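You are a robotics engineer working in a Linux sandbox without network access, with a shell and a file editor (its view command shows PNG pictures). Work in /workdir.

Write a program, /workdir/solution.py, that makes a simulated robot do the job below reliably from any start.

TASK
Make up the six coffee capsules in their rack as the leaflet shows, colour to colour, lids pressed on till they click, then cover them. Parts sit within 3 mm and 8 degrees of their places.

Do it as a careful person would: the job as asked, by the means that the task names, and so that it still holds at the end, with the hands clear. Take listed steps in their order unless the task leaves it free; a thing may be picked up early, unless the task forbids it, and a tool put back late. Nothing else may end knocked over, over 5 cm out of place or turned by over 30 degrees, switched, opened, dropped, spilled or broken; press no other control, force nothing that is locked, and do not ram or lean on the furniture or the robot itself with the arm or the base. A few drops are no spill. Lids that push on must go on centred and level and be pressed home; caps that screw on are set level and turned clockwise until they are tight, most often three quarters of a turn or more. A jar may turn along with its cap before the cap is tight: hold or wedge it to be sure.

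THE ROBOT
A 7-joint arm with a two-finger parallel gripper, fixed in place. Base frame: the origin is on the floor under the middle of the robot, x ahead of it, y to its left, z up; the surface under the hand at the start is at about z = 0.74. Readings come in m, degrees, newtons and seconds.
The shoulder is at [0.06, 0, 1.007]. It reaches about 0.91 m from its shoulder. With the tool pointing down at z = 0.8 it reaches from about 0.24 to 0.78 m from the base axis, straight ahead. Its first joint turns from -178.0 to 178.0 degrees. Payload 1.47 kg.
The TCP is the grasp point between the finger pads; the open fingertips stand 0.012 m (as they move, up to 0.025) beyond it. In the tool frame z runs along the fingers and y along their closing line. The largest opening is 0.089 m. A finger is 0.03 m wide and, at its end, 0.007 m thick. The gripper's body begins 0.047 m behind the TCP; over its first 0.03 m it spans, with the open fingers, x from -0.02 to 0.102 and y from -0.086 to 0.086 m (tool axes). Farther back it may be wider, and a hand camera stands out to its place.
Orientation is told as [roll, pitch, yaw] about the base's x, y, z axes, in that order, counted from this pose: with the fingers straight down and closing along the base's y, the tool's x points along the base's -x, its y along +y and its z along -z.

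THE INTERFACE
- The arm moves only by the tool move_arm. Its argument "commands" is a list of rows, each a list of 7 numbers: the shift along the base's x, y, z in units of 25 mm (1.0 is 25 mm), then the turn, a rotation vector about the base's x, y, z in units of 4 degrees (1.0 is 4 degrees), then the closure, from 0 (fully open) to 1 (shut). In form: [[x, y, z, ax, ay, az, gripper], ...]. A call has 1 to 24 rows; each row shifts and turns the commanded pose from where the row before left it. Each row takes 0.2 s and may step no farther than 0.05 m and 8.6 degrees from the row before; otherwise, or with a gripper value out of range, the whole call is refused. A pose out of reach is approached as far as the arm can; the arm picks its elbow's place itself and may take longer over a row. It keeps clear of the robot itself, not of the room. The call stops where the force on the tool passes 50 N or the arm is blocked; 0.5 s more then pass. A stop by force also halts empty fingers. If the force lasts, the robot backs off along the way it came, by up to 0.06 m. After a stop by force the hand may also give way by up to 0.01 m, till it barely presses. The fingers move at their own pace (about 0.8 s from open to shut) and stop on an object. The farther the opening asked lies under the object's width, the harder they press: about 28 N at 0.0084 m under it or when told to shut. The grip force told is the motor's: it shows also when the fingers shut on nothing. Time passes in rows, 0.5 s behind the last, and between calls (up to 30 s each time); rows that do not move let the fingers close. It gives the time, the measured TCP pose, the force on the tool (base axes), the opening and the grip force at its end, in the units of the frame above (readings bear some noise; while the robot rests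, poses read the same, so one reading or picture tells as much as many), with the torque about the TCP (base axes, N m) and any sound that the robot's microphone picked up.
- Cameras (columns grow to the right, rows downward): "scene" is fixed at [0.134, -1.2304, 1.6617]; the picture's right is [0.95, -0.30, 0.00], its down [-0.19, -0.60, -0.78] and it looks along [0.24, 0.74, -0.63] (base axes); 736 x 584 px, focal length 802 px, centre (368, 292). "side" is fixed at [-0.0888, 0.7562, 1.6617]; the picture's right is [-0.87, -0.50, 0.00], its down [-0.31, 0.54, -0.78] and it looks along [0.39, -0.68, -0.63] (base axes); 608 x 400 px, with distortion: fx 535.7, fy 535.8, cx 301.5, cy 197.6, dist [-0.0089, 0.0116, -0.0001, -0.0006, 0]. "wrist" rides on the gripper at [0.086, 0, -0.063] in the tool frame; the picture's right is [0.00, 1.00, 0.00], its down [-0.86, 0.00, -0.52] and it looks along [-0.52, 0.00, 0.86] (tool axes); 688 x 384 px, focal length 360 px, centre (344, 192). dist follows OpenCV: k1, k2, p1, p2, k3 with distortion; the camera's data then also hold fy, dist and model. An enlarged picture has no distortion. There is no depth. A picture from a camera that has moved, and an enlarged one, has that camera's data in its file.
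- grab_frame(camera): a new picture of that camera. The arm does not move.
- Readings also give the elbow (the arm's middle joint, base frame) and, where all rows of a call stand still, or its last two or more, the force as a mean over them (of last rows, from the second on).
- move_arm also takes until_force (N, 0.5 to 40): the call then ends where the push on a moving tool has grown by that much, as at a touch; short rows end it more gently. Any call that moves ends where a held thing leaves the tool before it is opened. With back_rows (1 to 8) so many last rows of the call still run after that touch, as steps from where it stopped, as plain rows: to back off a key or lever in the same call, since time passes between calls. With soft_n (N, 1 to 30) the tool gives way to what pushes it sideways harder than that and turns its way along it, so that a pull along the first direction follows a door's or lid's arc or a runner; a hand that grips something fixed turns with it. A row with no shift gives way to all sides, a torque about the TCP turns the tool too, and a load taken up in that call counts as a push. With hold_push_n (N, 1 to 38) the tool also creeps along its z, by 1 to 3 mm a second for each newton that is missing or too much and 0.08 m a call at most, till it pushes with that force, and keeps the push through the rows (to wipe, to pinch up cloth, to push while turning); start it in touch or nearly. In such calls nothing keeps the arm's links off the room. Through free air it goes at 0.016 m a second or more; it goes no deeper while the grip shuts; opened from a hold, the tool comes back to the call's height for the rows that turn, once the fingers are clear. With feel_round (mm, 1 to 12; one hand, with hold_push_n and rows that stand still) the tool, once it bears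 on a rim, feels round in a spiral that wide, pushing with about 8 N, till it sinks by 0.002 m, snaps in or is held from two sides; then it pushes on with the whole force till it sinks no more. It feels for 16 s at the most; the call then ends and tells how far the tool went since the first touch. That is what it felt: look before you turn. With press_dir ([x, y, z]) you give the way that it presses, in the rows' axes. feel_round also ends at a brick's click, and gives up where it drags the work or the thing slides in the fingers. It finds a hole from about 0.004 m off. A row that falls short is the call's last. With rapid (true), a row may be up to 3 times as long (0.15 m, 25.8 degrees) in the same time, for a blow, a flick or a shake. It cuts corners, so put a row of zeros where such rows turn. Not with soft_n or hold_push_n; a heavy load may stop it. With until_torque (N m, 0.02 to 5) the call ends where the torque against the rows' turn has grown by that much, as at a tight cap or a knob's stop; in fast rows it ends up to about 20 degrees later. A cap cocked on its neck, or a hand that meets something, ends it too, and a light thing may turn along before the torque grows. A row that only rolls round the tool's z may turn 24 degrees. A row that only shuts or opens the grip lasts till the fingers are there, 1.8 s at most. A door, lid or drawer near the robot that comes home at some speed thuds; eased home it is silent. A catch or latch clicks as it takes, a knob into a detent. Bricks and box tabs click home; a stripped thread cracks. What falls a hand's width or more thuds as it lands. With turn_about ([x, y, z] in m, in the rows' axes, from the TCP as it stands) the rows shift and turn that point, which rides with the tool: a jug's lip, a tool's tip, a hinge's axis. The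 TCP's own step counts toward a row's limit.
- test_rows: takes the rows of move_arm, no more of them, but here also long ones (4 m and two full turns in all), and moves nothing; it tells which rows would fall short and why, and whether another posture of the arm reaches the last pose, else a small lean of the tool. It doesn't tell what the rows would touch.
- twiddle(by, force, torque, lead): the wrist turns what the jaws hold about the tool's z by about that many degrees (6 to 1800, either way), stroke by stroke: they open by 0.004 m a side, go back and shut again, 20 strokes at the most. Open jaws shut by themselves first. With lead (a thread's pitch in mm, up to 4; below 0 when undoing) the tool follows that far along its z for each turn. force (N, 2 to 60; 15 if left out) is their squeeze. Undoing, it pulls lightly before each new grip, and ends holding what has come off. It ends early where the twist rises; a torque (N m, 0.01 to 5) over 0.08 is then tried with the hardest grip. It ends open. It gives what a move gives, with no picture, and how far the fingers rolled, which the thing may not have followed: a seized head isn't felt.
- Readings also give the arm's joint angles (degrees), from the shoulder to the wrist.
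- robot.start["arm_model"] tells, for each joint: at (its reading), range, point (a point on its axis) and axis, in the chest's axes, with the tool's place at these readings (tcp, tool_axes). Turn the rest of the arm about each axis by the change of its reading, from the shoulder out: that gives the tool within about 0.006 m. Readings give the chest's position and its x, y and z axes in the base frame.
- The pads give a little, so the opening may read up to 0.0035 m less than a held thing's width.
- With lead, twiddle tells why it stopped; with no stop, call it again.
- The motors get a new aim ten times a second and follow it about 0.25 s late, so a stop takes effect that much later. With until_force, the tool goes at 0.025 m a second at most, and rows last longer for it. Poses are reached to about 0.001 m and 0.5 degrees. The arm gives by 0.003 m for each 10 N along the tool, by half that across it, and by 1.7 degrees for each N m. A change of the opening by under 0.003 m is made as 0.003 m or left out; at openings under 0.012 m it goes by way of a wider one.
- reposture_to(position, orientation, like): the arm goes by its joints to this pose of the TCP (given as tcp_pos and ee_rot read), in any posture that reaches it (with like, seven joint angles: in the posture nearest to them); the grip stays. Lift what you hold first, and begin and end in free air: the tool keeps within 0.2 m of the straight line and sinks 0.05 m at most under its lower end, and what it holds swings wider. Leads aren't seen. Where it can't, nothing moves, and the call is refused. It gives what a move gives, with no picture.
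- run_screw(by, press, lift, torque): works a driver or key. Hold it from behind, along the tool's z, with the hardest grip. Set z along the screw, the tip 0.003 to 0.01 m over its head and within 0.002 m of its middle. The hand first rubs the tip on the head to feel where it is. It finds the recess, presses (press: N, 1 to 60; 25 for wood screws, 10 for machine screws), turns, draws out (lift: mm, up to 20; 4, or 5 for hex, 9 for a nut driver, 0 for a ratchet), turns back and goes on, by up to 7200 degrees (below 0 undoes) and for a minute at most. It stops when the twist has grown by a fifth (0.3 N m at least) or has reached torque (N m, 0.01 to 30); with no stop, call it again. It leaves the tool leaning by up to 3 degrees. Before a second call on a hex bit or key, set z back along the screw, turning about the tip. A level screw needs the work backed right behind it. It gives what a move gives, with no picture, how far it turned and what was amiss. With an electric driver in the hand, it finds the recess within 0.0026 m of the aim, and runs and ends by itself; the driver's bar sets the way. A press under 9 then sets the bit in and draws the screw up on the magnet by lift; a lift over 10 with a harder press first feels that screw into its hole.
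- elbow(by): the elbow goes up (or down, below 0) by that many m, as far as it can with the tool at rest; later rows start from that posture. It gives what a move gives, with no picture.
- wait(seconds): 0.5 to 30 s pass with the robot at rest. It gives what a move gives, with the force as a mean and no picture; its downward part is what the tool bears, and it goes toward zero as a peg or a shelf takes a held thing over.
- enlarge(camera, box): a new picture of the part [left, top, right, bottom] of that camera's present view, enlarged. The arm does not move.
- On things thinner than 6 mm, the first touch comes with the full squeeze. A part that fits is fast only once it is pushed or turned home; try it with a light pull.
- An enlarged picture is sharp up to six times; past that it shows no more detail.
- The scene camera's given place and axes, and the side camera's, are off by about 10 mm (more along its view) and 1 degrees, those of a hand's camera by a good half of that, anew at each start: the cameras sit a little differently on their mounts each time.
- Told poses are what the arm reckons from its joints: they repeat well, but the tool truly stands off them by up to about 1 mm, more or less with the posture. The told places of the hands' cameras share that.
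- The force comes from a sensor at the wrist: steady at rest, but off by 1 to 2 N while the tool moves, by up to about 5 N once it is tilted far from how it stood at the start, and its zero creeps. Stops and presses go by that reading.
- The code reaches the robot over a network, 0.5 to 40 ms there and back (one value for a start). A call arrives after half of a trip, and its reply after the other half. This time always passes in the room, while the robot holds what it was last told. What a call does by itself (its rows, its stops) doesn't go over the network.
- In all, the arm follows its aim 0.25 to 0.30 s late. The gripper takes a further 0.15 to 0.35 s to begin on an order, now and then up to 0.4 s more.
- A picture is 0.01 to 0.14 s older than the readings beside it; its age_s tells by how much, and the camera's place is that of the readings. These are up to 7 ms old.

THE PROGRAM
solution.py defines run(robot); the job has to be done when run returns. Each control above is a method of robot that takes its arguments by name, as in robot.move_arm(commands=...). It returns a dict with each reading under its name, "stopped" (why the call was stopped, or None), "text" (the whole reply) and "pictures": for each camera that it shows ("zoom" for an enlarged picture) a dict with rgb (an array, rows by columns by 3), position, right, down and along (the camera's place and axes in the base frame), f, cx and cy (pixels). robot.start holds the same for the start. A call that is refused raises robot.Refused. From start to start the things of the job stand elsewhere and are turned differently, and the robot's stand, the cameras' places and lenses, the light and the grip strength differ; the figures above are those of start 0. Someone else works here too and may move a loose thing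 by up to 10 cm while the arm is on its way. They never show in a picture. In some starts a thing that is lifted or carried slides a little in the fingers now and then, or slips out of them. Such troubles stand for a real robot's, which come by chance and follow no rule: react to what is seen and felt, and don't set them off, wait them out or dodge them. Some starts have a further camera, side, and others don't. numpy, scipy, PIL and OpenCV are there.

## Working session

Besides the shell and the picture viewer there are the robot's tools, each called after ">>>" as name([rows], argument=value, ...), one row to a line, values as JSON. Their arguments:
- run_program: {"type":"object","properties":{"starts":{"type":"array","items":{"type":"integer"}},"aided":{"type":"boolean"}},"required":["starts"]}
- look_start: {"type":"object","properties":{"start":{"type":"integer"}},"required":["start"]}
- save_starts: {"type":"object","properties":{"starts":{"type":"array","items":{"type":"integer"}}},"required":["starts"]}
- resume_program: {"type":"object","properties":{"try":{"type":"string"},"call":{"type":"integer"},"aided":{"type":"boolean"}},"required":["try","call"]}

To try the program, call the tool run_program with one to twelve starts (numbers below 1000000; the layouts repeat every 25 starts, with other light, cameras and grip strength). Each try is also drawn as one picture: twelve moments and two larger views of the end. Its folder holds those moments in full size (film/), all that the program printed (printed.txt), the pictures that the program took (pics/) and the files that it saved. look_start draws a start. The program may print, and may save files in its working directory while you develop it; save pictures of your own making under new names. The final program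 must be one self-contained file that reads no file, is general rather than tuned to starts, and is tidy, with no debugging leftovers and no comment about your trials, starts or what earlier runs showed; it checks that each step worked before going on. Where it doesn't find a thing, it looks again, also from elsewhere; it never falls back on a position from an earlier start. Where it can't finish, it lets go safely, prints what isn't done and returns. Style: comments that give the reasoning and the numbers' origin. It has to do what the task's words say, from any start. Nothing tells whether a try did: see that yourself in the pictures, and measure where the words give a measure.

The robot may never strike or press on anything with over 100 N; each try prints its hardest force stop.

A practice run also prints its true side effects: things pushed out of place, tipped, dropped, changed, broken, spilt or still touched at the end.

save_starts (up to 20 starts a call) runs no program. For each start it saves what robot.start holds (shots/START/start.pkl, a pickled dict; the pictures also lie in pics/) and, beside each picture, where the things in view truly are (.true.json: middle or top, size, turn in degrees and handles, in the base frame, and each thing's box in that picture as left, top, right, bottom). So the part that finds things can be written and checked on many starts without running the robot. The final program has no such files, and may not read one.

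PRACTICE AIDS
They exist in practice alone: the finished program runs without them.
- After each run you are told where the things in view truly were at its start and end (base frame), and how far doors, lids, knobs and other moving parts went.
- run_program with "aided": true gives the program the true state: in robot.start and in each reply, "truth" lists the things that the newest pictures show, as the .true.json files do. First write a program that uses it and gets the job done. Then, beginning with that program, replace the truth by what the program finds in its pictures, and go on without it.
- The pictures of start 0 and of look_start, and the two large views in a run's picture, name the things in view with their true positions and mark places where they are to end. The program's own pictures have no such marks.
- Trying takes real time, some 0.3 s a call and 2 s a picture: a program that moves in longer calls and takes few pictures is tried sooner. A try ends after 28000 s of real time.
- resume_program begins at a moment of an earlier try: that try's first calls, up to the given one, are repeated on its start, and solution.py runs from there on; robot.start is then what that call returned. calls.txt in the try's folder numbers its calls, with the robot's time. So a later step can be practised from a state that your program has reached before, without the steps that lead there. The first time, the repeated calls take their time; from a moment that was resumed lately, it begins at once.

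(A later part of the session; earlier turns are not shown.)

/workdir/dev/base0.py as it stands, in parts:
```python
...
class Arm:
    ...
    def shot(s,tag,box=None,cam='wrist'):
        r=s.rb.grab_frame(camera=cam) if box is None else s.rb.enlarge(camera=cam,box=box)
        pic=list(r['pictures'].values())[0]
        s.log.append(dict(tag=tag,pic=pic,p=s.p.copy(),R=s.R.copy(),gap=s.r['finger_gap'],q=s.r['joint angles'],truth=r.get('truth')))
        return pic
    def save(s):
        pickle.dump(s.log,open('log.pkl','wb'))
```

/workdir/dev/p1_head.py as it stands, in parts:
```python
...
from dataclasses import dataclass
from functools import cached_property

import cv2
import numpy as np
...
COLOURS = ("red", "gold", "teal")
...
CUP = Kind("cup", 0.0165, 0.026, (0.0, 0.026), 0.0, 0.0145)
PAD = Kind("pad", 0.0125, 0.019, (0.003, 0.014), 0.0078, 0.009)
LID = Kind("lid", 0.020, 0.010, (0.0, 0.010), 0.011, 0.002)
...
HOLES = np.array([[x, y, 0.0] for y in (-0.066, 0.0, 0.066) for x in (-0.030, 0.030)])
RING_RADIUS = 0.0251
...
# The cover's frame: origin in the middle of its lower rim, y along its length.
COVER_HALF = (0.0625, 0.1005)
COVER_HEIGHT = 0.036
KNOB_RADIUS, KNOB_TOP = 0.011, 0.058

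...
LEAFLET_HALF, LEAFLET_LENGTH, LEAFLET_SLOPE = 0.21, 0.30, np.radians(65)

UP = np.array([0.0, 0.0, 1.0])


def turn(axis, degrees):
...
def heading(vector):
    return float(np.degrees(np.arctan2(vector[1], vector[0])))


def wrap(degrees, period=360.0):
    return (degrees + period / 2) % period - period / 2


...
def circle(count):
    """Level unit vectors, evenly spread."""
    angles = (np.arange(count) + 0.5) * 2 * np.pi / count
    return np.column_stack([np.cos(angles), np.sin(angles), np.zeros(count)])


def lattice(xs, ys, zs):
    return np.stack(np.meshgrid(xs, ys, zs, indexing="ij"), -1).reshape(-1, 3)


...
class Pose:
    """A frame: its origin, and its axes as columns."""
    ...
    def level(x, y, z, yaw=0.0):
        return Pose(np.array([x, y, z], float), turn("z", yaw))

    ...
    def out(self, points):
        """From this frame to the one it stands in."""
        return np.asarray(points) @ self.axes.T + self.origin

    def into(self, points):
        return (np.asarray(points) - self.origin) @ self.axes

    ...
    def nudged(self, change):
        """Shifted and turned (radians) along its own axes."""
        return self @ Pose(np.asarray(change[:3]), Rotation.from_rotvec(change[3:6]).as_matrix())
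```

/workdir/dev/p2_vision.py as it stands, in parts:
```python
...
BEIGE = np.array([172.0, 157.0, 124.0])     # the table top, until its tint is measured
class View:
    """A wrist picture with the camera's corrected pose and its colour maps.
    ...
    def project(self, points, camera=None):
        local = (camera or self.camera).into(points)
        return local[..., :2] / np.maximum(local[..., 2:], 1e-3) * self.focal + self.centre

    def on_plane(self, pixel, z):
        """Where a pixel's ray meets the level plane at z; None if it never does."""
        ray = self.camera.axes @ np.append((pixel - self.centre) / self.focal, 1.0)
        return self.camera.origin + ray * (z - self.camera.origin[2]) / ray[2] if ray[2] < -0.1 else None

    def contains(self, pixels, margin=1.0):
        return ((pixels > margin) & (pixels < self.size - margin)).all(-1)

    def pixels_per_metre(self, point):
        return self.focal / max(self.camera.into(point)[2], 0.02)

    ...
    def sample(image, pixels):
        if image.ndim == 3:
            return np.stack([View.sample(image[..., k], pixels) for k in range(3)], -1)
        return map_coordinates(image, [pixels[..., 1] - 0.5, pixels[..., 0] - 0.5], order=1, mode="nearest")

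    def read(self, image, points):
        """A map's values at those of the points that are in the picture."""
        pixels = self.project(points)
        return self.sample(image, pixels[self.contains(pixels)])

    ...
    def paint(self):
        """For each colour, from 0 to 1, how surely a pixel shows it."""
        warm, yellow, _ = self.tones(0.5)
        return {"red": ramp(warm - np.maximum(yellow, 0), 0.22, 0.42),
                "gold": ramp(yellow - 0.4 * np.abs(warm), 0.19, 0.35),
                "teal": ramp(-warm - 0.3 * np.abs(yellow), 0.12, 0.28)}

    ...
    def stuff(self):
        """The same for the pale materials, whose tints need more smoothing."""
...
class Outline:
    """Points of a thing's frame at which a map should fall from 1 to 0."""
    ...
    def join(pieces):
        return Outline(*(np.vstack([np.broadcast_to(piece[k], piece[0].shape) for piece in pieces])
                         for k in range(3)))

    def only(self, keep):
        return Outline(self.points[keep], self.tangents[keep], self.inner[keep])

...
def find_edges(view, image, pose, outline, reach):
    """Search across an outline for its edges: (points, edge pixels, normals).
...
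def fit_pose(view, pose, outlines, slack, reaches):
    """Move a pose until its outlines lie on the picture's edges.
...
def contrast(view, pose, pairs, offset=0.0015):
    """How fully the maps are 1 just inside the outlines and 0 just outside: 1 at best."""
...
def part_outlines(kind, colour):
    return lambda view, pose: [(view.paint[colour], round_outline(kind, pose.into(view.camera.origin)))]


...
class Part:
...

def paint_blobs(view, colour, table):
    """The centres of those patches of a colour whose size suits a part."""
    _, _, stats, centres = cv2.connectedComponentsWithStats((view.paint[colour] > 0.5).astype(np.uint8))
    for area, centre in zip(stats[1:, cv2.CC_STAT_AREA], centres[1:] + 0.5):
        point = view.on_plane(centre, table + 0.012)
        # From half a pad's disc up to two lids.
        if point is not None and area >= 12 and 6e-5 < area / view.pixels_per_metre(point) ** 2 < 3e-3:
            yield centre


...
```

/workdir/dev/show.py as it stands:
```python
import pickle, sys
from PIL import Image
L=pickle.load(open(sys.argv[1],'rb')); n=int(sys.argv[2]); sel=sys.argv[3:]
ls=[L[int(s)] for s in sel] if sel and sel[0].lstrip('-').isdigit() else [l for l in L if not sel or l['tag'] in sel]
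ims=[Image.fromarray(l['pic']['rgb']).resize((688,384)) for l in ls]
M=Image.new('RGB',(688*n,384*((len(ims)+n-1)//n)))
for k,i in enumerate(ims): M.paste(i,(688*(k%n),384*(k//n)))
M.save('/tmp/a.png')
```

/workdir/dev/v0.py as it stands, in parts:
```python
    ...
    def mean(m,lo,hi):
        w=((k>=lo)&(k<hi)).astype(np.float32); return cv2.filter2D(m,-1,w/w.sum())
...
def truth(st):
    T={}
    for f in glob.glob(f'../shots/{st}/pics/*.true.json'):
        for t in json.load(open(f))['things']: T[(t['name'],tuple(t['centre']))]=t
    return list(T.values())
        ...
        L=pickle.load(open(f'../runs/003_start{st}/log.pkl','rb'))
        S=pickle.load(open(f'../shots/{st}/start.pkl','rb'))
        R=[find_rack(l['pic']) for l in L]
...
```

View /tmp/a.png

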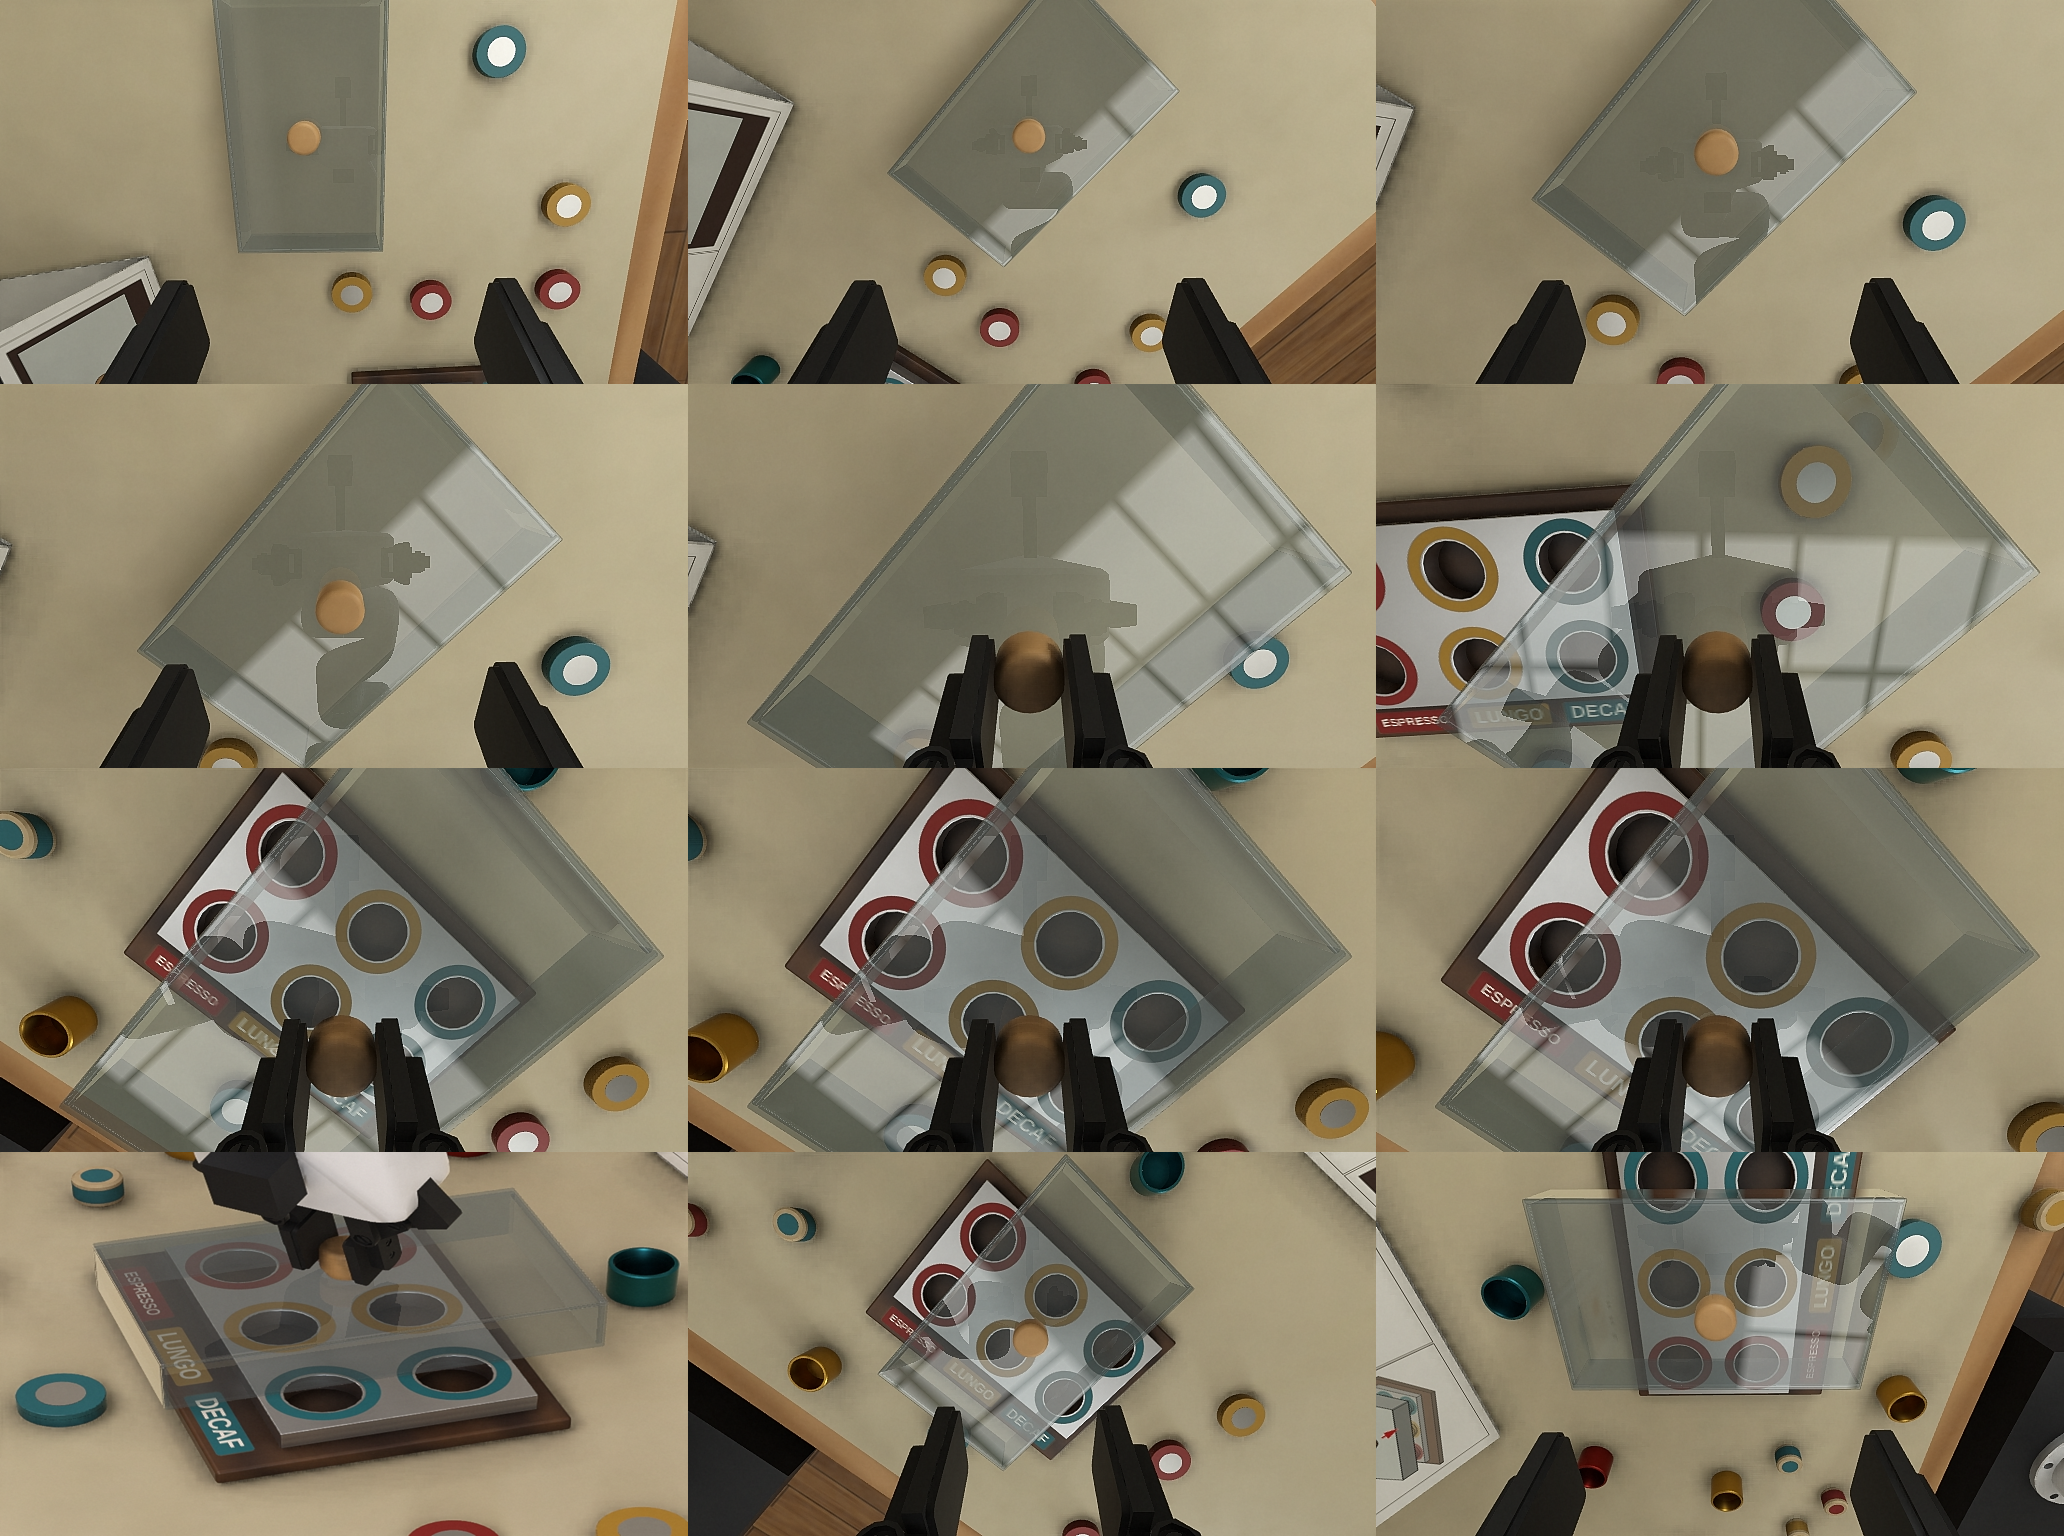

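```bash
cd /workdir/dev
cat > /tmp/t.py <<'EOF'
exec(open('p1_head.py').read()+open('p2_vision.py').read())
import pickle
from PIL import Image
C=pickle.load(open('cal.pkl','rb')); x,c=C[0]
L=pickle.load(open('../runs/008_start0/log.pkl','rb'))
ims=[]
for i in (0,3,7,9):
    v=View(L[i]['pic'],c[:6],[176,164,134]); s=v.stuff
    ims.append((np.dstack([s['wood'],s['table']*.5,s['clear']])*255).astype(np.uint8))
Image.fromarray(np.vstack([np.hstack(ims[:2]),np.hstack(ims[2:])])).save('/tmp/a.png')
def cover_outline(eye,hx,hy,h):
    pieces=[]
    for axis,(across,along) in enumerate(((hx,hy),(hy,hx))):
        n=np.eye(3)[axis]; t=np.eye(3)[1-axis]
        for side in (-1,1):
            if side*eye[axis]>across: continue
            pts=side*across*n+np.linspace(-along+.006,along-.006,int(along/0.003))[:,None]*t+UP*h
            pieces.append((pts,t,UP*h))
    return Outline.join(pieces)
P=np.array([0.536,-0.569,-3.0,0.0625,0.1005,0.036])
Vs=[View(L[i]['pic'],c[:6],[176,164,134]) for i in range(6)]
for reach in (0.008,0.004,0.002,0.002):
    pose=Pose.level(*P[:2],0.74,P[2]); obs=[]
    for v in Vs:
        o=cover_outline(pose.into(v.camera.origin),*P[3:]); pts,e,n=find_edges(v,v.stuff['clear'],pose,o,reach); obs.append((v,pts/P[3:],e,n))
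    res=lambda P: np.concatenate([((v.project(Pose.level(*P[:2],0.74,P[2]).out(p*P[3:]))-e)*n).sum(1) for v,p,e,n in obs])
    s=least_squares(res,P,loss='soft_l1',f_scale=.3,x_scale=[1e-3,1e-3,1,1e-3,1e-3,1e-3]); P=s.x; print(P.round(4),np.median(abs(s.fun)),[len(o[1]) for o in obs])
EOF
python3 /tmp/t.py
```

```text
[ 0.5379 -0.5694 -3.0132  0.0622  0.1003  0.0368] 0.4321732814568518 [85, 96, 76, 89, 97, 62]
[ 0.5379 -0.5694 -3.0368  0.0623  0.1003  0.0367] 0.4284107591128794 [84, 95, 75, 89, 96, 61]
[ 0.5379 -0.5694 -3.0263  0.0623  0.1003  0.0367] 0.41718143628621823 [84, 95, 76, 89, 95, 61]
[ 0.5379 -0.5694 -3.0255  0.0623  0.1003  0.0367] 0.42105308521809226 [84, 95, 76, 89, 95, 61]
```

View /tmp/a.png

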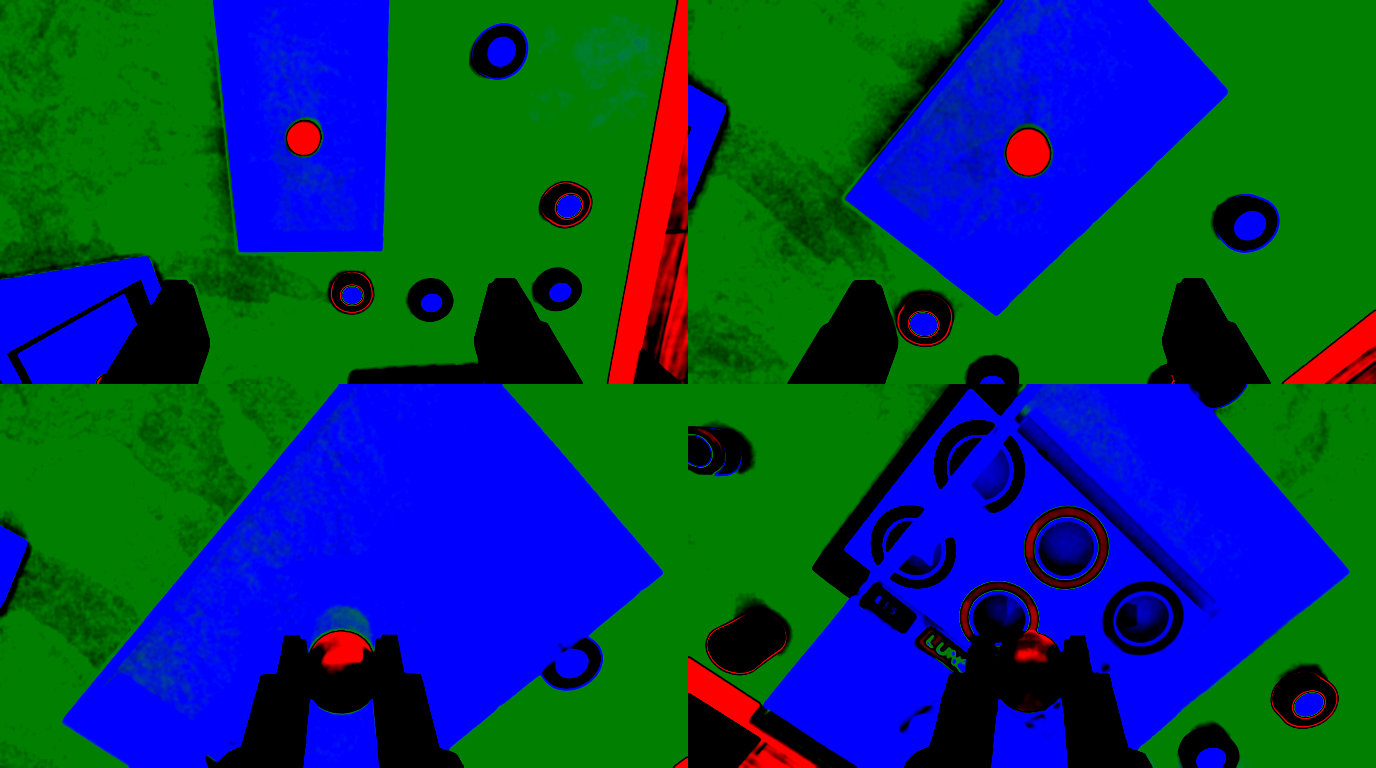

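```bash
cd /workdir/dev; python3 - <<'EOF'
import pickle
for st in range(12):
    s=pickle.load(open(f'../shots/{st}/start.pkl','rb')); print(st,s['chest position'],s['chest axes'],s['joint angles'])
print(s['arm_model'])
s=open('p1_head.py').read()
s=s.replace("""COVER_HALF = (0.0625, 0.1005)
COVER_HEIGHT = 0.036
KNOB_RADIUS, KNOB_TOP = 0.011, 0.058""","""COVER_HALF = (0.0623, 0.1003)
COVER_HEIGHT = 0.0367
KNOB_RADIUS, KNOB_TOP = 0.0115, 0.058""")
s=s.replace("from functools import cached_property\n","from functools import cached_property\nfrom itertools import combinations, permutations\n")
s=s.replace("""UP = np.array([0.0, 0.0, 1.0])
""","""UP = np.array([0.0, 0.0, 1.0])
SHOULDER = np.array([0.06, 0.0, 1.007])
""")
open('p1_head.py','w').write(s)
s=open('p2_vision.py').read()
s=s[:s.index('def paint_blobs')]+'''def patches(view, image, z, least, most):
    """The centre pixels of a map's patches whose area on the plane z is within limits (m^2)."""
    _, _, stats, centres = cv2.connectedComponentsWithStats((image > 0.5).astype(np.uint8))
    for area, centre in zip(stats[1:, cv2.CC_STAT_AREA], centres[1:] + 0.5):
        point = view.on_plane(centre, z)
        if point is not None and area >= 12 and least < area / view.pixels_per_metre(point) ** 2 < most:
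            yield centre


def find_parts(view, table, wanted):
    """The parts that stand upright on the table, at the points that wanted() allows."""
    guesses = []
    for colour in COLOURS:
        # From half a pad's disc up to two lids.
        for centre in patches(view, view.paint[colour], table + 0.012, 6e-5, 3e-3):
            if not wanted(view.on_plane(centre, table + 0.012)):
                continue
            # A pad's patch is either its disc or its band.
            for kind, z in ((CUP, 0.014), (LID, 0.006), (PAD, PAD.height), (PAD, 0.0)):
                outlines = part_outlines(kind, colour)
                pose = Pose.level(*view.on_plane(centre, table + z)[:2], table)
                pose, _ = fit_pose(view, pose, outlines, (0.01, 0.01, 0, 0, 0, 0), (0.007, 0.003, 0.0015))
                guesses.append(Part(kind, colour, pose, contrast(view, pose, outlines(view, pose))))
    return strongest([part for part in guesses if part.score > 0.55])


def strongest(parts):
    """Of parts that claim the same spot, only the best fitting one."""
    kept = []
    for part in sorted(parts, key=lambda part: -part.score):
        if all(np.linalg.norm((part.middle - other.middle)[:2]) > 0.022 for other in kept):
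            kept.append(part)
    return kept


# ---------------------------------------------------------------------------
# The rack, the cover and the leaflet
# ---------------------------------------------------------------------------

def ring_outlines(rows, filled):
    """The outer edges of the six rings; if filled, less what capsules would hide."""
    def outlines(view, pose):
        eye, out, pairs = pose.into(view.camera.origin), circle(36), []
        for index, hole in enumerate(HOLES):
            ring = Outline.join([(hole + out * RING_RADIUS, np.cross(UP, out), hole)])
            if filled:
                sight = ring.points + (eye - ring.points) * np.array([0.006, 0.012, 0.018])[:, None, None] / eye[2]
                gaps = np.linalg.norm((sight[:, :, None] - HOLES)[..., :2], axis=-1)
                ring = ring.only(gaps.min((0, 2)) > LID.radius + 0.003)
            pairs.append((view.paint[rows[index // 2]], ring))
        return pairs
    return outlines


def find_rack(view, top, orders, filled=False):
    """The best rack in a picture: (score, pose, colours of the rows).

    Any two patches of one colour that lie a hole's pitch apart may be a row.
    """
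    best = (0.0, None, None)
    for colour in COLOURS:
        spots = [view.on_plane(centre, top) for centre in patches(view, view.paint[colour], top, 4e-4, 3e-3)]
        for one, other in combinations(spots, 2):
            middle, across = (one + other) / 2, other - one
            if abs(np.linalg.norm(across) - 2 * HOLES[1, 0]) > 0.009:
                continue
            row = Pose.level(*middle, heading(across * np.sign(across @ (middle - SHOULDER))))
            for rows in orders:
                outlines = ring_outlines(rows, filled)
                pose = row @ Pose.level(0, -HOLES[2 * rows.index(colour), 1], 0)
                pose, _ = fit_pose(view, pose, outlines, (0.01, 0.01, 0.01, 0, 0, 0.1), (0.008, 0.004, 0.002))
                best = max(best, (contrast(view, pose, outlines(view, pose)), pose, rows), key=lambda found: found[0])
    return best


def calibrate(pictures, tint, top, rows):
    """The camera's mount error and the rack's pose, from pictures all round it.

    The rack stands still while the hand turns, so one correction of the mount
    has to bring the rings of all pictures to the same place. The block's top,
    known from a touch, fixes the camera's place along the tool.
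    """
    sightings = []
    for picture in pictures:
        view = View(picture, tint=tint)
        score, pose, _ = find_rack(view, top, [rows])
        if score > 0.35:
            outlines = ring_outlines(rows, False)
            pose, _ = fit_pose(view, pose, outlines, (0.01, 0.01, 0.01, 0.03, 0.03, 0.03), (0.003, 0.0015))
            found = [find_edges(view, image, pose, ring, 0.001) for image, ring in outlines(view, pose)]
            sightings.append((view, pose, *(np.vstack(column) for column in zip(*found))))
    if len(sightings) < 4:
        return None

    def misses(state):
        rack, mount = Pose.level(state[0], state[1], top, state[2]), state[3:]
        pixels = [((view.project(rack.out(points), view.told.nudged(mount)) - edges) * normals).sum(1)
                  for view, _, points, edges, normals in sightings]
        # The mount is told to be off by some 6 mm and 0.6 degrees.
        return np.concatenate([*pixels, mount[:3] / 0.006, mount[3:] / 0.01])

    first = sightings[0][1]
    fit = least_squares(misses, [*first.origin[:2], first.yaw, *np.zeros(6)], loss="soft_l1", f_scale=0.5,
                        x_scale=[1e-3, 1e-3, 0.3, 1e-3, 1e-3, 1e-3, 3e-3, 3e-3, 3e-3])
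    CAL.append((len(sightings), np.median(np.abs(fit.fun))))  #DBG
    if np.median(np.abs(fit.fun)) > 1.5:
        return None
    return fit.x[3:], Pose.level(fit.x[0], fit.x[1], top, fit.x[2])


def table_tint(picture):
    """The commonest of a picture's beige colours."""
    rgb = cv2.blur(np.asarray(picture["rgb"], np.float32), (5, 5))[::4, ::4].reshape(-1, 3) + 1.0
    ratios = -np.diff(np.log(rgb / BEIGE))
    beige = (np.abs(ratios) < 0.15).all(1) & (rgb[:, 1] > 0.6 * BEIGE[1])
    if beige.mean() < 0.05:
        return BEIGE
    counts, *bounds = np.histogram2d(*ratios[beige].T, bins=15, range=[(-0.15, 0.15)] * 2)
    peak = np.unravel_index(cv2.blur(counts, (2, 2)).argmax(), counts.shape)
    near = np.linalg.norm(ratios - [bounds[k][peak[k]] for k in (0, 1)], axis=1) < 0.04
    return np.median(rgb[beige & near], axis=0)


def cover_outlines(view, pose):
    """The cover's silhouette: a wall's upper edge, or its lower one where its outside shows."""
    eye, pieces = pose.into(view.camera.origin), []
    for axis in (0, 1):
        across, along = np.eye(3)[axis], np.eye(3)[1 - axis]
        length = COVER_HALF[1 - axis] - 0.006
        for side in (-1, 1):
            level = UP * (0.0 if side * eye[axis] > COVER_HALF[axis] else COVER_HEIGHT)
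            edge = side * COVER_HALF[axis] * across + np.arange(-length, length, 0.005)[:, None] * along
            pieces.append((edge + level, along, level))
    return [(view.stuff["clear"], Outline.join(pieces))]


def find_cover(view, floor):
    """The cover that rests at the height floor, by its wooden knob and its outline: (score, pose)."""
    best = (0.0, None)
    for centre in patches(view, view.stuff["wood"], floor + KNOB_TOP, 2e-4, 9e-4):
        knob = view.on_plane(centre, floor + KNOB_TOP - 0.006)
        guesses = [Pose.level(*knob[:2], floor, yaw) for yaw in range(0, 180, 5)]
        pose = max(guesses, key=lambda pose: contrast(view, pose, cover_outlines(view, pose), 0.012))
        pose, _ = fit_pose(view, pose, cover_outlines, (0.005, 0.005, 0, 0, 0, 0.1), (0.01, 0.005, 0.002))
        best = max(best, (contrast(view, pose, cover_outlines(view, pose), 0.003), pose), key=lambda found: found[0])
    return best


def find_leaflet(views, table, around):
    """The leaflet's pose, or None. Its foot is the one long line with table before and paper behind."""
    cell = 0.005
    steps = np.arange(-150, 151) * cell
    ground = lattice(around[0] + steps, around[1] + steps, [table])
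    votes, seen = np.zeros(len(ground)), np.zeros(len(ground))
    for view in views:
        pixels = view.project(ground)
        paper, bare = (view.sample(view.stuff[name], pixels) * view.contains(pixels) for name in ("paper", "table"))
        votes += paper - bare
        seen += paper + bare
    plan = (votes / (seen + 0.5)).reshape(len(steps), -1).astype(np.float32)
    patch = lattice(steps[95:-95], steps[95:-95], [0.0])
    best = (0.0, None)
    for yaw in heading(around - SHOULDER) + np.arange(-90, 91, 2):
        behind, aside, _ = Pose.level(0, 0, 0, yaw).into(patch).T
        inside = (behind > 0) & (behind < 0.04) & (np.abs(aside) < LEAFLET_HALF)
        border = (np.abs(behind - 0.005) < 0.035) & (np.abs(aside) < LEAFLET_HALF + 0.04) & ~inside
        kernel = (inside / inside.sum() - border / border.sum()).reshape(len(steps) - 190, -1) / 2
        match = cv2.filter2D(plan, -1, kernel, borderType=cv2.BORDER_CONSTANT)
        best = max(best, (match.max(), Pose.level(*ground[match.argmax()], yaw)), key=lambda found: found[0])
    CAL.append(best[0])  #DBG
    return best[1] if best[0] > 0.4 else None


CAL = []  #DBG
'''
open('p2_vision.py','w').write(s)
EOF
cat > t_rack.py <<'EOF'
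exec(open('p1_head.py').read()+open('p2_vision.py').read())
import pickle, time
from v0 import truth
from PIL import Image
C=pickle.load(open('cal.pkl','rb')); ims=[]
for st in range(12):
    x,c=C[st]; L=pickle.load(open(f'../runs/003_start{st}/log.pkl','rb')); t0=time.time()
    res=[find_rack(View(l['pic'],tint=table_tint(l['pic'])),0.7622,list(permutations(COLOURS))) for l in L]
    print(st,[round(r[0],2) for r in res],'%.1fs/pic'%((time.time()-t0)/len(L)))
    s,pose,rows=max(res,key=lambda r:r[0]); k=int(np.argmax([r[0] for r in res])); tint=table_tint(L[k]['pic'])
    print('   ',pose.origin.round(3),round(pose.yaw,1),x.round(3),rows,tint.round())
    K=[l['pic'] for l in pickle.load(open(f'../runs/005_start{st}/log.pkl','rb')) if l['tag']=='rack']
    r=calibrate(K,tint,0.7622,rows)
    if r: c=r[0]; print('   ',CAL[-1],r[1].origin.round(4),round(r[1].yaw,2),(c[:3]*1e3).round(1),np.degrees(c[3:]).round(2),(C[st][1][:3]*1e3).round(1))
    else: print('   no cal',CAL[-1:])
    Vs=[View(l['pic'],c[:6],tint) for l in L]
    cs=[find_cover(v,0.74) for v in Vs]; s,p=max(cs,key=lambda r:r[0]); t=[t for t in truth(st) if 'cover' in t['name']][0]
    print('    cover',[round(r[0],2) for r in cs],((p.origin-t['centre'])[:2]*1e3).round(1),round(wrap(p.yaw+90-t['yaw'],180),1))
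    lf=find_leaflet(Vs,0.74,pose.origin); print('    leaflet',round(CAL[-1],2),lf and (pose.into(lf.origin).round(3),round(lf.yaw-pose.yaw)))
    if lf:
        q=lf.out([[0,-.21,0],[0,.21,0],[.127,.21,.272],[.127,-.21,.272]]); v=min(Vs,key=lambda v:np.linalg.norm(v.project(lf.origin)-v.centre))
        im=np.ascontiguousarray(v.picture['rgb']).copy(); cv2.polylines(im,[v.project(q).astype(np.int32)],True,(255,0,255),1); ims.append(im)
Image.fromarray(np.vstack([np.hstack(ims[i:i+3]) for i in range(0,len(ims)//3*3,3)])).save('/tmp/a.png')
EOF
python3 t_rack.py
```

```text
0 [-0.0001, 0.0001, 1.0071] [[1.0, 0.0, 0.0], [0.0, 1.0, 0.0], [0.0, 0.0, 1.0]] [-52.7, -28.8, -0.4, 135.9, -0.3, 72.8, 127.0]
1 [-0.0001, -0.0001, 1.0071] [[1.0, 0.0004, 0.0], [-0.0004, 1.0, 0.0], [0.0, 0.0, 1.0]] [83.4, -42.3, -55.1, 119.1, -33.5, 88.6, -142.4]
2 [-0.0001, 0.0, 1.007] [[1.0, 0.0, 0.0], [0.0, 1.0, 0.0], [0.0, 0.0, 1.0]] [-46.0, -26.9, 5.0, 137.7, 2.3, 68.9, 137.6]
3 [0.0, 0.0001, 1.0069] [[1.0, 0.0004, 0.0], [-0.0004, 1.0, 0.0], [0.0, 0.0, 1.0]] [56.6, -29.2, -27.3, 139.0, -13.9, 68.0, -142.3]
4 [-0.0, 0.0001, 1.0071] [[1.0, 0.0, 0.0], [0.0, 1.0, 0.0], [0.0, 0.0, 1.0]] [-93.0, -50.4, 66.0, 124.9, 45.0, 83.7, 135.9]
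5 [0.0, 0.0002, 1.0071] [[1.0, 0.0, 0.0], [0.0, 1.0, 0.0], [0.0, 0.0, 1.0]] [84.9, 3.3, 1.6, 98.8, -0.1, 77.9, -93.5]
6 [-0.0001, -0.0001, 1.0068] [[1.0, 0.0, 0.0], [0.0, 1.0, 0.0], [0.0, 0.0, 1.0]] [76.5, -3.2, 2.1, 106.1, 0.1, 77.1, -101.4]
7 [-0.0, -0.0, 1.007] [[1.0, 0.0, 0.0], [0.0, 1.0, 0.0], [0.0, 0.0, 1.0]] [44.7, -21.2, 1.3, 131.0, 0.5, 70.1, -134.4]
8 [-0.0, 0.0, 1.007] [[1.0, 0.0, 0.0], [0.0, 1.0, 0.0], [0.0, 0.0, 1.0]] [39.8, -10.7, -5.0, 116.0, -1.0, 74.7, -144.8]
9 [0.0001, -0.0001, 1.007] [[1.0, 0.0004, 0.0], [-0.0004, 1.0, 0.0], [0.0, 0.0, 1.0]] [54.5, -8.8, 0.4, 112.2, 0.1, 76.6, -125.1]
10 [-0.0, 0.0002, 1.007] [[1.0, 0.0, 0.0], [0.0, 1.0, 0.0], [0.0, 0.0, 1.0]] [86.1, -41.9, -56.6, 122.5, -34.0, 84.9, -139.0]
11 [0.0001, 0.0001, 1.007] [[1.0, 0.0004, 0.0], [-0.0004, 1.0, 0.0], [0.0, 0.0, 1.0]] [-103.5, -41.8, 60.9, 116.4, 35.7, 87.7, 128.0]
{'at': [-103.47, -41.77, 60.88, 116.43, 35.7, 87.7, 127.97], 'range': [[-175.0, 175.0], [-116.0, 118.0], [-175.0, 175.0], [-3.0, 181.0], [-175.0, 175.0], [-95.0, 178.0], [-175.0, 175.0]], 'point': [[0.06, 0.0, 0.0], [0.06, 0.0, 0.0], [0.1054, 0.1898, 0.2185], [0.1456, 0.1606, 0.2355], [0.3938, -0.083, 0.2842], [0.3938, -0.083, 0.2842], [0.4406, -0.1427, 0.1871]], 'axis': [[0.0, 0.0, 1.0], [0.9725, -0.2329, 0.0], [0.1551, 0.6478, 0.7458], [0.6249, 0.5204, -0.582], [0.6161, -0.7866, -0.0417], [0.7873, 0.6166, 0.0013], [0.0, 0.0021, -1.0]], 'slides': [False, False, False, False, False, False, False], 'tcp': [0.4406, -0.1424, 0.0373], 'tool_axes': [[-1.0, -0.0017, 0.0], [-0.0017, 1.0, 0.0021], [0.0, 0.0021, -1.0]]}
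0 [0.59, 0.99, 0.99, 0.91, 0.0, 0.0, 0.0, 0.0] 0.1s/pic
    [ 0.453 -0.196  0.76 ] 0.6 [ 0.446 -0.2    0.762 -0.001] ('teal', 'gold', 'red') [179. 168. 135.]
    (7, np.float64(0.1589915750522058)) [ 0.4463 -0.2001  0.7622] -0.04 [ 3.4 -4.3 -6.6] [ 0.23 -0.35  0.52] [ 3.4 -4.5 -6.9]
    cover [0.66, 0.66, 0.41, 0.14, 0.01, 0.0, 0.0, 0.15] [ 3.6 -1.1] 0.1
    leaflet 0.77 (array([ 0.229, -0.052, -0.02 ]), 5)
1 [0.65, 0.78, 0.97, 0.95, 0.46, 0.0, 0.0, 0.0] 0.1s/pic
    [ 0.454 -0.047  0.762] 0.6 [ 0.445 -0.05   0.761  0.013] ('teal', 'gold', 'red') [185. 172. 137.]
    (7, np.float64(0.13410790543264756)) [ 0.4455 -0.0498  0.7622] 0.81 [ 6.2 -3.4 -5.4] [ 0.18  0.25 -0.18] [ 6.2 -4.1 -5. ]
    cover [0.49, 0.5, 0.81, 0.14, 0.18, 0.0, 0.0, 0.03] [1.1 3.1] 1.3
    leaflet 0.76 (array([ 0.241,  0.078, -0.022]), -1)
2 [0.62, 0.92, 0.97, 0.86, 0.0, 0.0, 0.0, 0.0] 0.1s/pic
    [ 0.488 -0.205  0.765] 0.0 [ 0.527 -0.172  0.762  0.019] ('teal', 'gold', 'red') [175. 150. 110.]
    (7, np.float64(0.1890840090369228)) [ 0.496  -0.2     0.7622] 0.72 [-3.8  5.1  9.7] [-0.03  0.41 -0.59] [-0.9 -0.7  4.5]
    cover [0.24, 0.27, 0.55, 0.0, 0.0, 0.0, 0.03, 0.02] [4.  2.7] 0.5
    leaflet 0.77 (array([ 0.2  ,  0.1  , -0.025]), 16)
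3 [0.91, 0.97, 0.97, 0.35, 0.0, 0.0] 0.1s/pic
    [0.545 0.003 0.758] 0.2 [ 0.545 -0.001  0.762 -0.008] ('teal', 'gold', 'red') [162. 146. 109.]
    (7, np.float64(0.12751571670064032)) [ 0.5448 -0.0008  0.7622] -0.39 [ 1.5 -3.1 -4.5] [-0.32 -0.33  0.38] [ 1.3 -3.  -5.2]
    cover [0.33, 0.5, 0.1, 0.0, 0.01, 0.01] [-1.9 -1.3] 0.0
    leaflet 0.73 (array([ 0.19 ,  0.069, -0.018]), 6)
4 [0.72, 0.88, 0.97, 0.64, 0.0, 0.0] 0.1s/pic
    [0.524 0.389 0.754] 45.3 [0.527 0.385 0.762 0.779] ('teal', 'gold', 'red') [192. 180. 151.]
    (7, np.float64(0.1810123478420193)) [0.5275 0.3852 0.7622] 44.7 [ 0.1 -1.9 -6.7] [-0.14 -0.31  0.4 ] [ 0.1 -2.6 -6.6]
    cover [0.25, 0.58, 0.33, 0.02, 0.0, 0.0] [ 0.2 -2.6] 0.1
    leaflet 0.67 (array([ 0.236, -0.104, -0.014]), 5)
5 [0.53, 0.9, 0.97, 0.84, 0.0, 0.0, 0.0] 0.1s/pic
    [0.419 0.356 0.759] 45.0 [0.421 0.35  0.762 0.785] ('teal', 'gold', 'red') [180. 169. 138.]
    (7, np.float64(0.13387956139547297)) [0.4209 0.3503 0.7622] 45.05 [ 2.5 -2.8 -4.5] [ 0.01 -0.21 -0.09] [ 2.5 -3.1 -4.8]
    cover [0.5, 0.5, 0.34, 0.04, 0.05, 0.05, 0.0] [0.1 1.1] -0.2
    leaflet 0.76 (array([ 0.216,  0.032, -0.019]), 6)
6 [0.0, 0.86, 0.96, 0.64, 0.0, 0.0] 0.1s/pic
    [0.461 0.392 0.749] 45.2 [0.456 0.385 0.762 0.775] ('teal', 'gold', 'red') [178. 156. 122.]
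    (7, np.float64(0.1621763379305851)) [0.4559 0.3851 0.7622] 44.47 [ 6.4 -0.2 -9.9] [-0.43 -0.1   0.54] [  6.4  -0.6 -10.2]
    cover [0.46, 0.52, 0.52, 0.0, 0.0, 0.0] [ 1.2 -2. ] -0.6
    leaflet 0.74 (array([ 0.152,  0.081, -0.009]), -1)
7 [0.82, 0.95, 0.98, 0.76, 0.0, 0.0, 0.0] 0.1s/pic
    [0.456 0.308 0.769] 44.9 [0.457 0.315 0.762 0.78 ] ('teal', 'gold', 'red') [194. 171. 138.]
    (7, np.float64(0.31191360515005834)) [0.4565 0.3151 0.7622] 44.82 [ 1.2  1.2 10.7] [-0.01 -0.71 -0.35] [ 1.1  0.6 11. ]
    cover [0.45, 0.58, 0.26, 0.0, 0.0, 0.06, 0.06] [ 3.1 -0.3] -0.4
    leaflet 0.72 (array([ 0.279,  0.004, -0.029]), -1)
8 [0.0, 0.88, 0.96, 0.84, 0.0, 0.0] 0.1s/pic
    [0.5   0.343 0.761] 44.4 [0.491 0.35  0.76  0.788] ('teal', 'gold', 'red') [191. 174. 134.]
    (7, np.float64(0.2612244882756651)) [0.4915 0.3496 0.7622] 45.24 [2.9 1.4 6.9] [-0.63  0.35 -0.85] [ 2.7 -0.1  8.4]
    cover [0.64, 0.79, 0.76, 0.0, 0.01, 0.05] [-0.7  0.3] 0.2
    leaflet 0.75 (array([ 0.23 ,  0.02 , -0.021]), -2)
9 [0.57, 0.87, 0.89, 0.61, 0.0, 0.0, 0.0] 0.1s/pic
    [0.495 0.058 0.764] 0.0 [ 0.495  0.05   0.762 -0.015] ('teal', 'gold', 'red') [166. 150. 119.]
    (7, np.float64(0.17795630707505491)) [0.495  0.05   0.7622] -0.87 [ 0.7 -2.2 -2.3] [ 0.57 -0.53  0.71] [ 0.7 -2.3 -3. ]
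    cover [0.5, 0.69, 0.19, 0.05, 0.0, 0.01, 0.0] [-1.2 -3.8] -0.7
    leaflet 0.72 (array([ 0.175,  0.095, -0.024]), -1)
10 [0.78, 0.91, 0.94, 0.33, 0.0, 0.0, 0.0] 0.1s/pic
    [0.5   0.287 0.758] 46.0 [0.491 0.281 0.762 0.783] ('teal', 'gold', 'red') [178. 157. 128.]
    (7, np.float64(0.16889850654965888)) [0.4911 0.2806 0.7622] 44.93 [ 4.4 -2.1 -4.2] [-0.53  0.53  1.15] [ 4.4 -2.2 -4.8]
    cover [0.4, 0.61, 0.09, 0.0, 0.0, 0.04, 0.02] [0.2 1.9] -0.3
    leaflet 0.75 (array([ 0.22 ,  0.067, -0.018]), 9)
11 [0.67, 0.97, 0.99, 0.96, 0.0, 0.0, 0.0] 0.1s/pic
    [0.542 0.005 0.771] -0.1 [ 0.545  0.001  0.761 -0.002] ('teal', 'gold', 'red') [169. 163. 130.]
    (7, np.float64(0.20431280052134249)) [0.5447 0.0012 0.7622] -0.08 [-1.7  1.4  3.2] [ 0.91 -0.32 -0.05] [-1.8  0.4  4.1]
    cover [0.87, 0.82, 0.0, 0.0, 0.0, 0.02, 0.0] [0.8 1. ] -0.5
    leaflet 0.73 (array([ 0.25 , -0.06 , -0.031]), 3)
```

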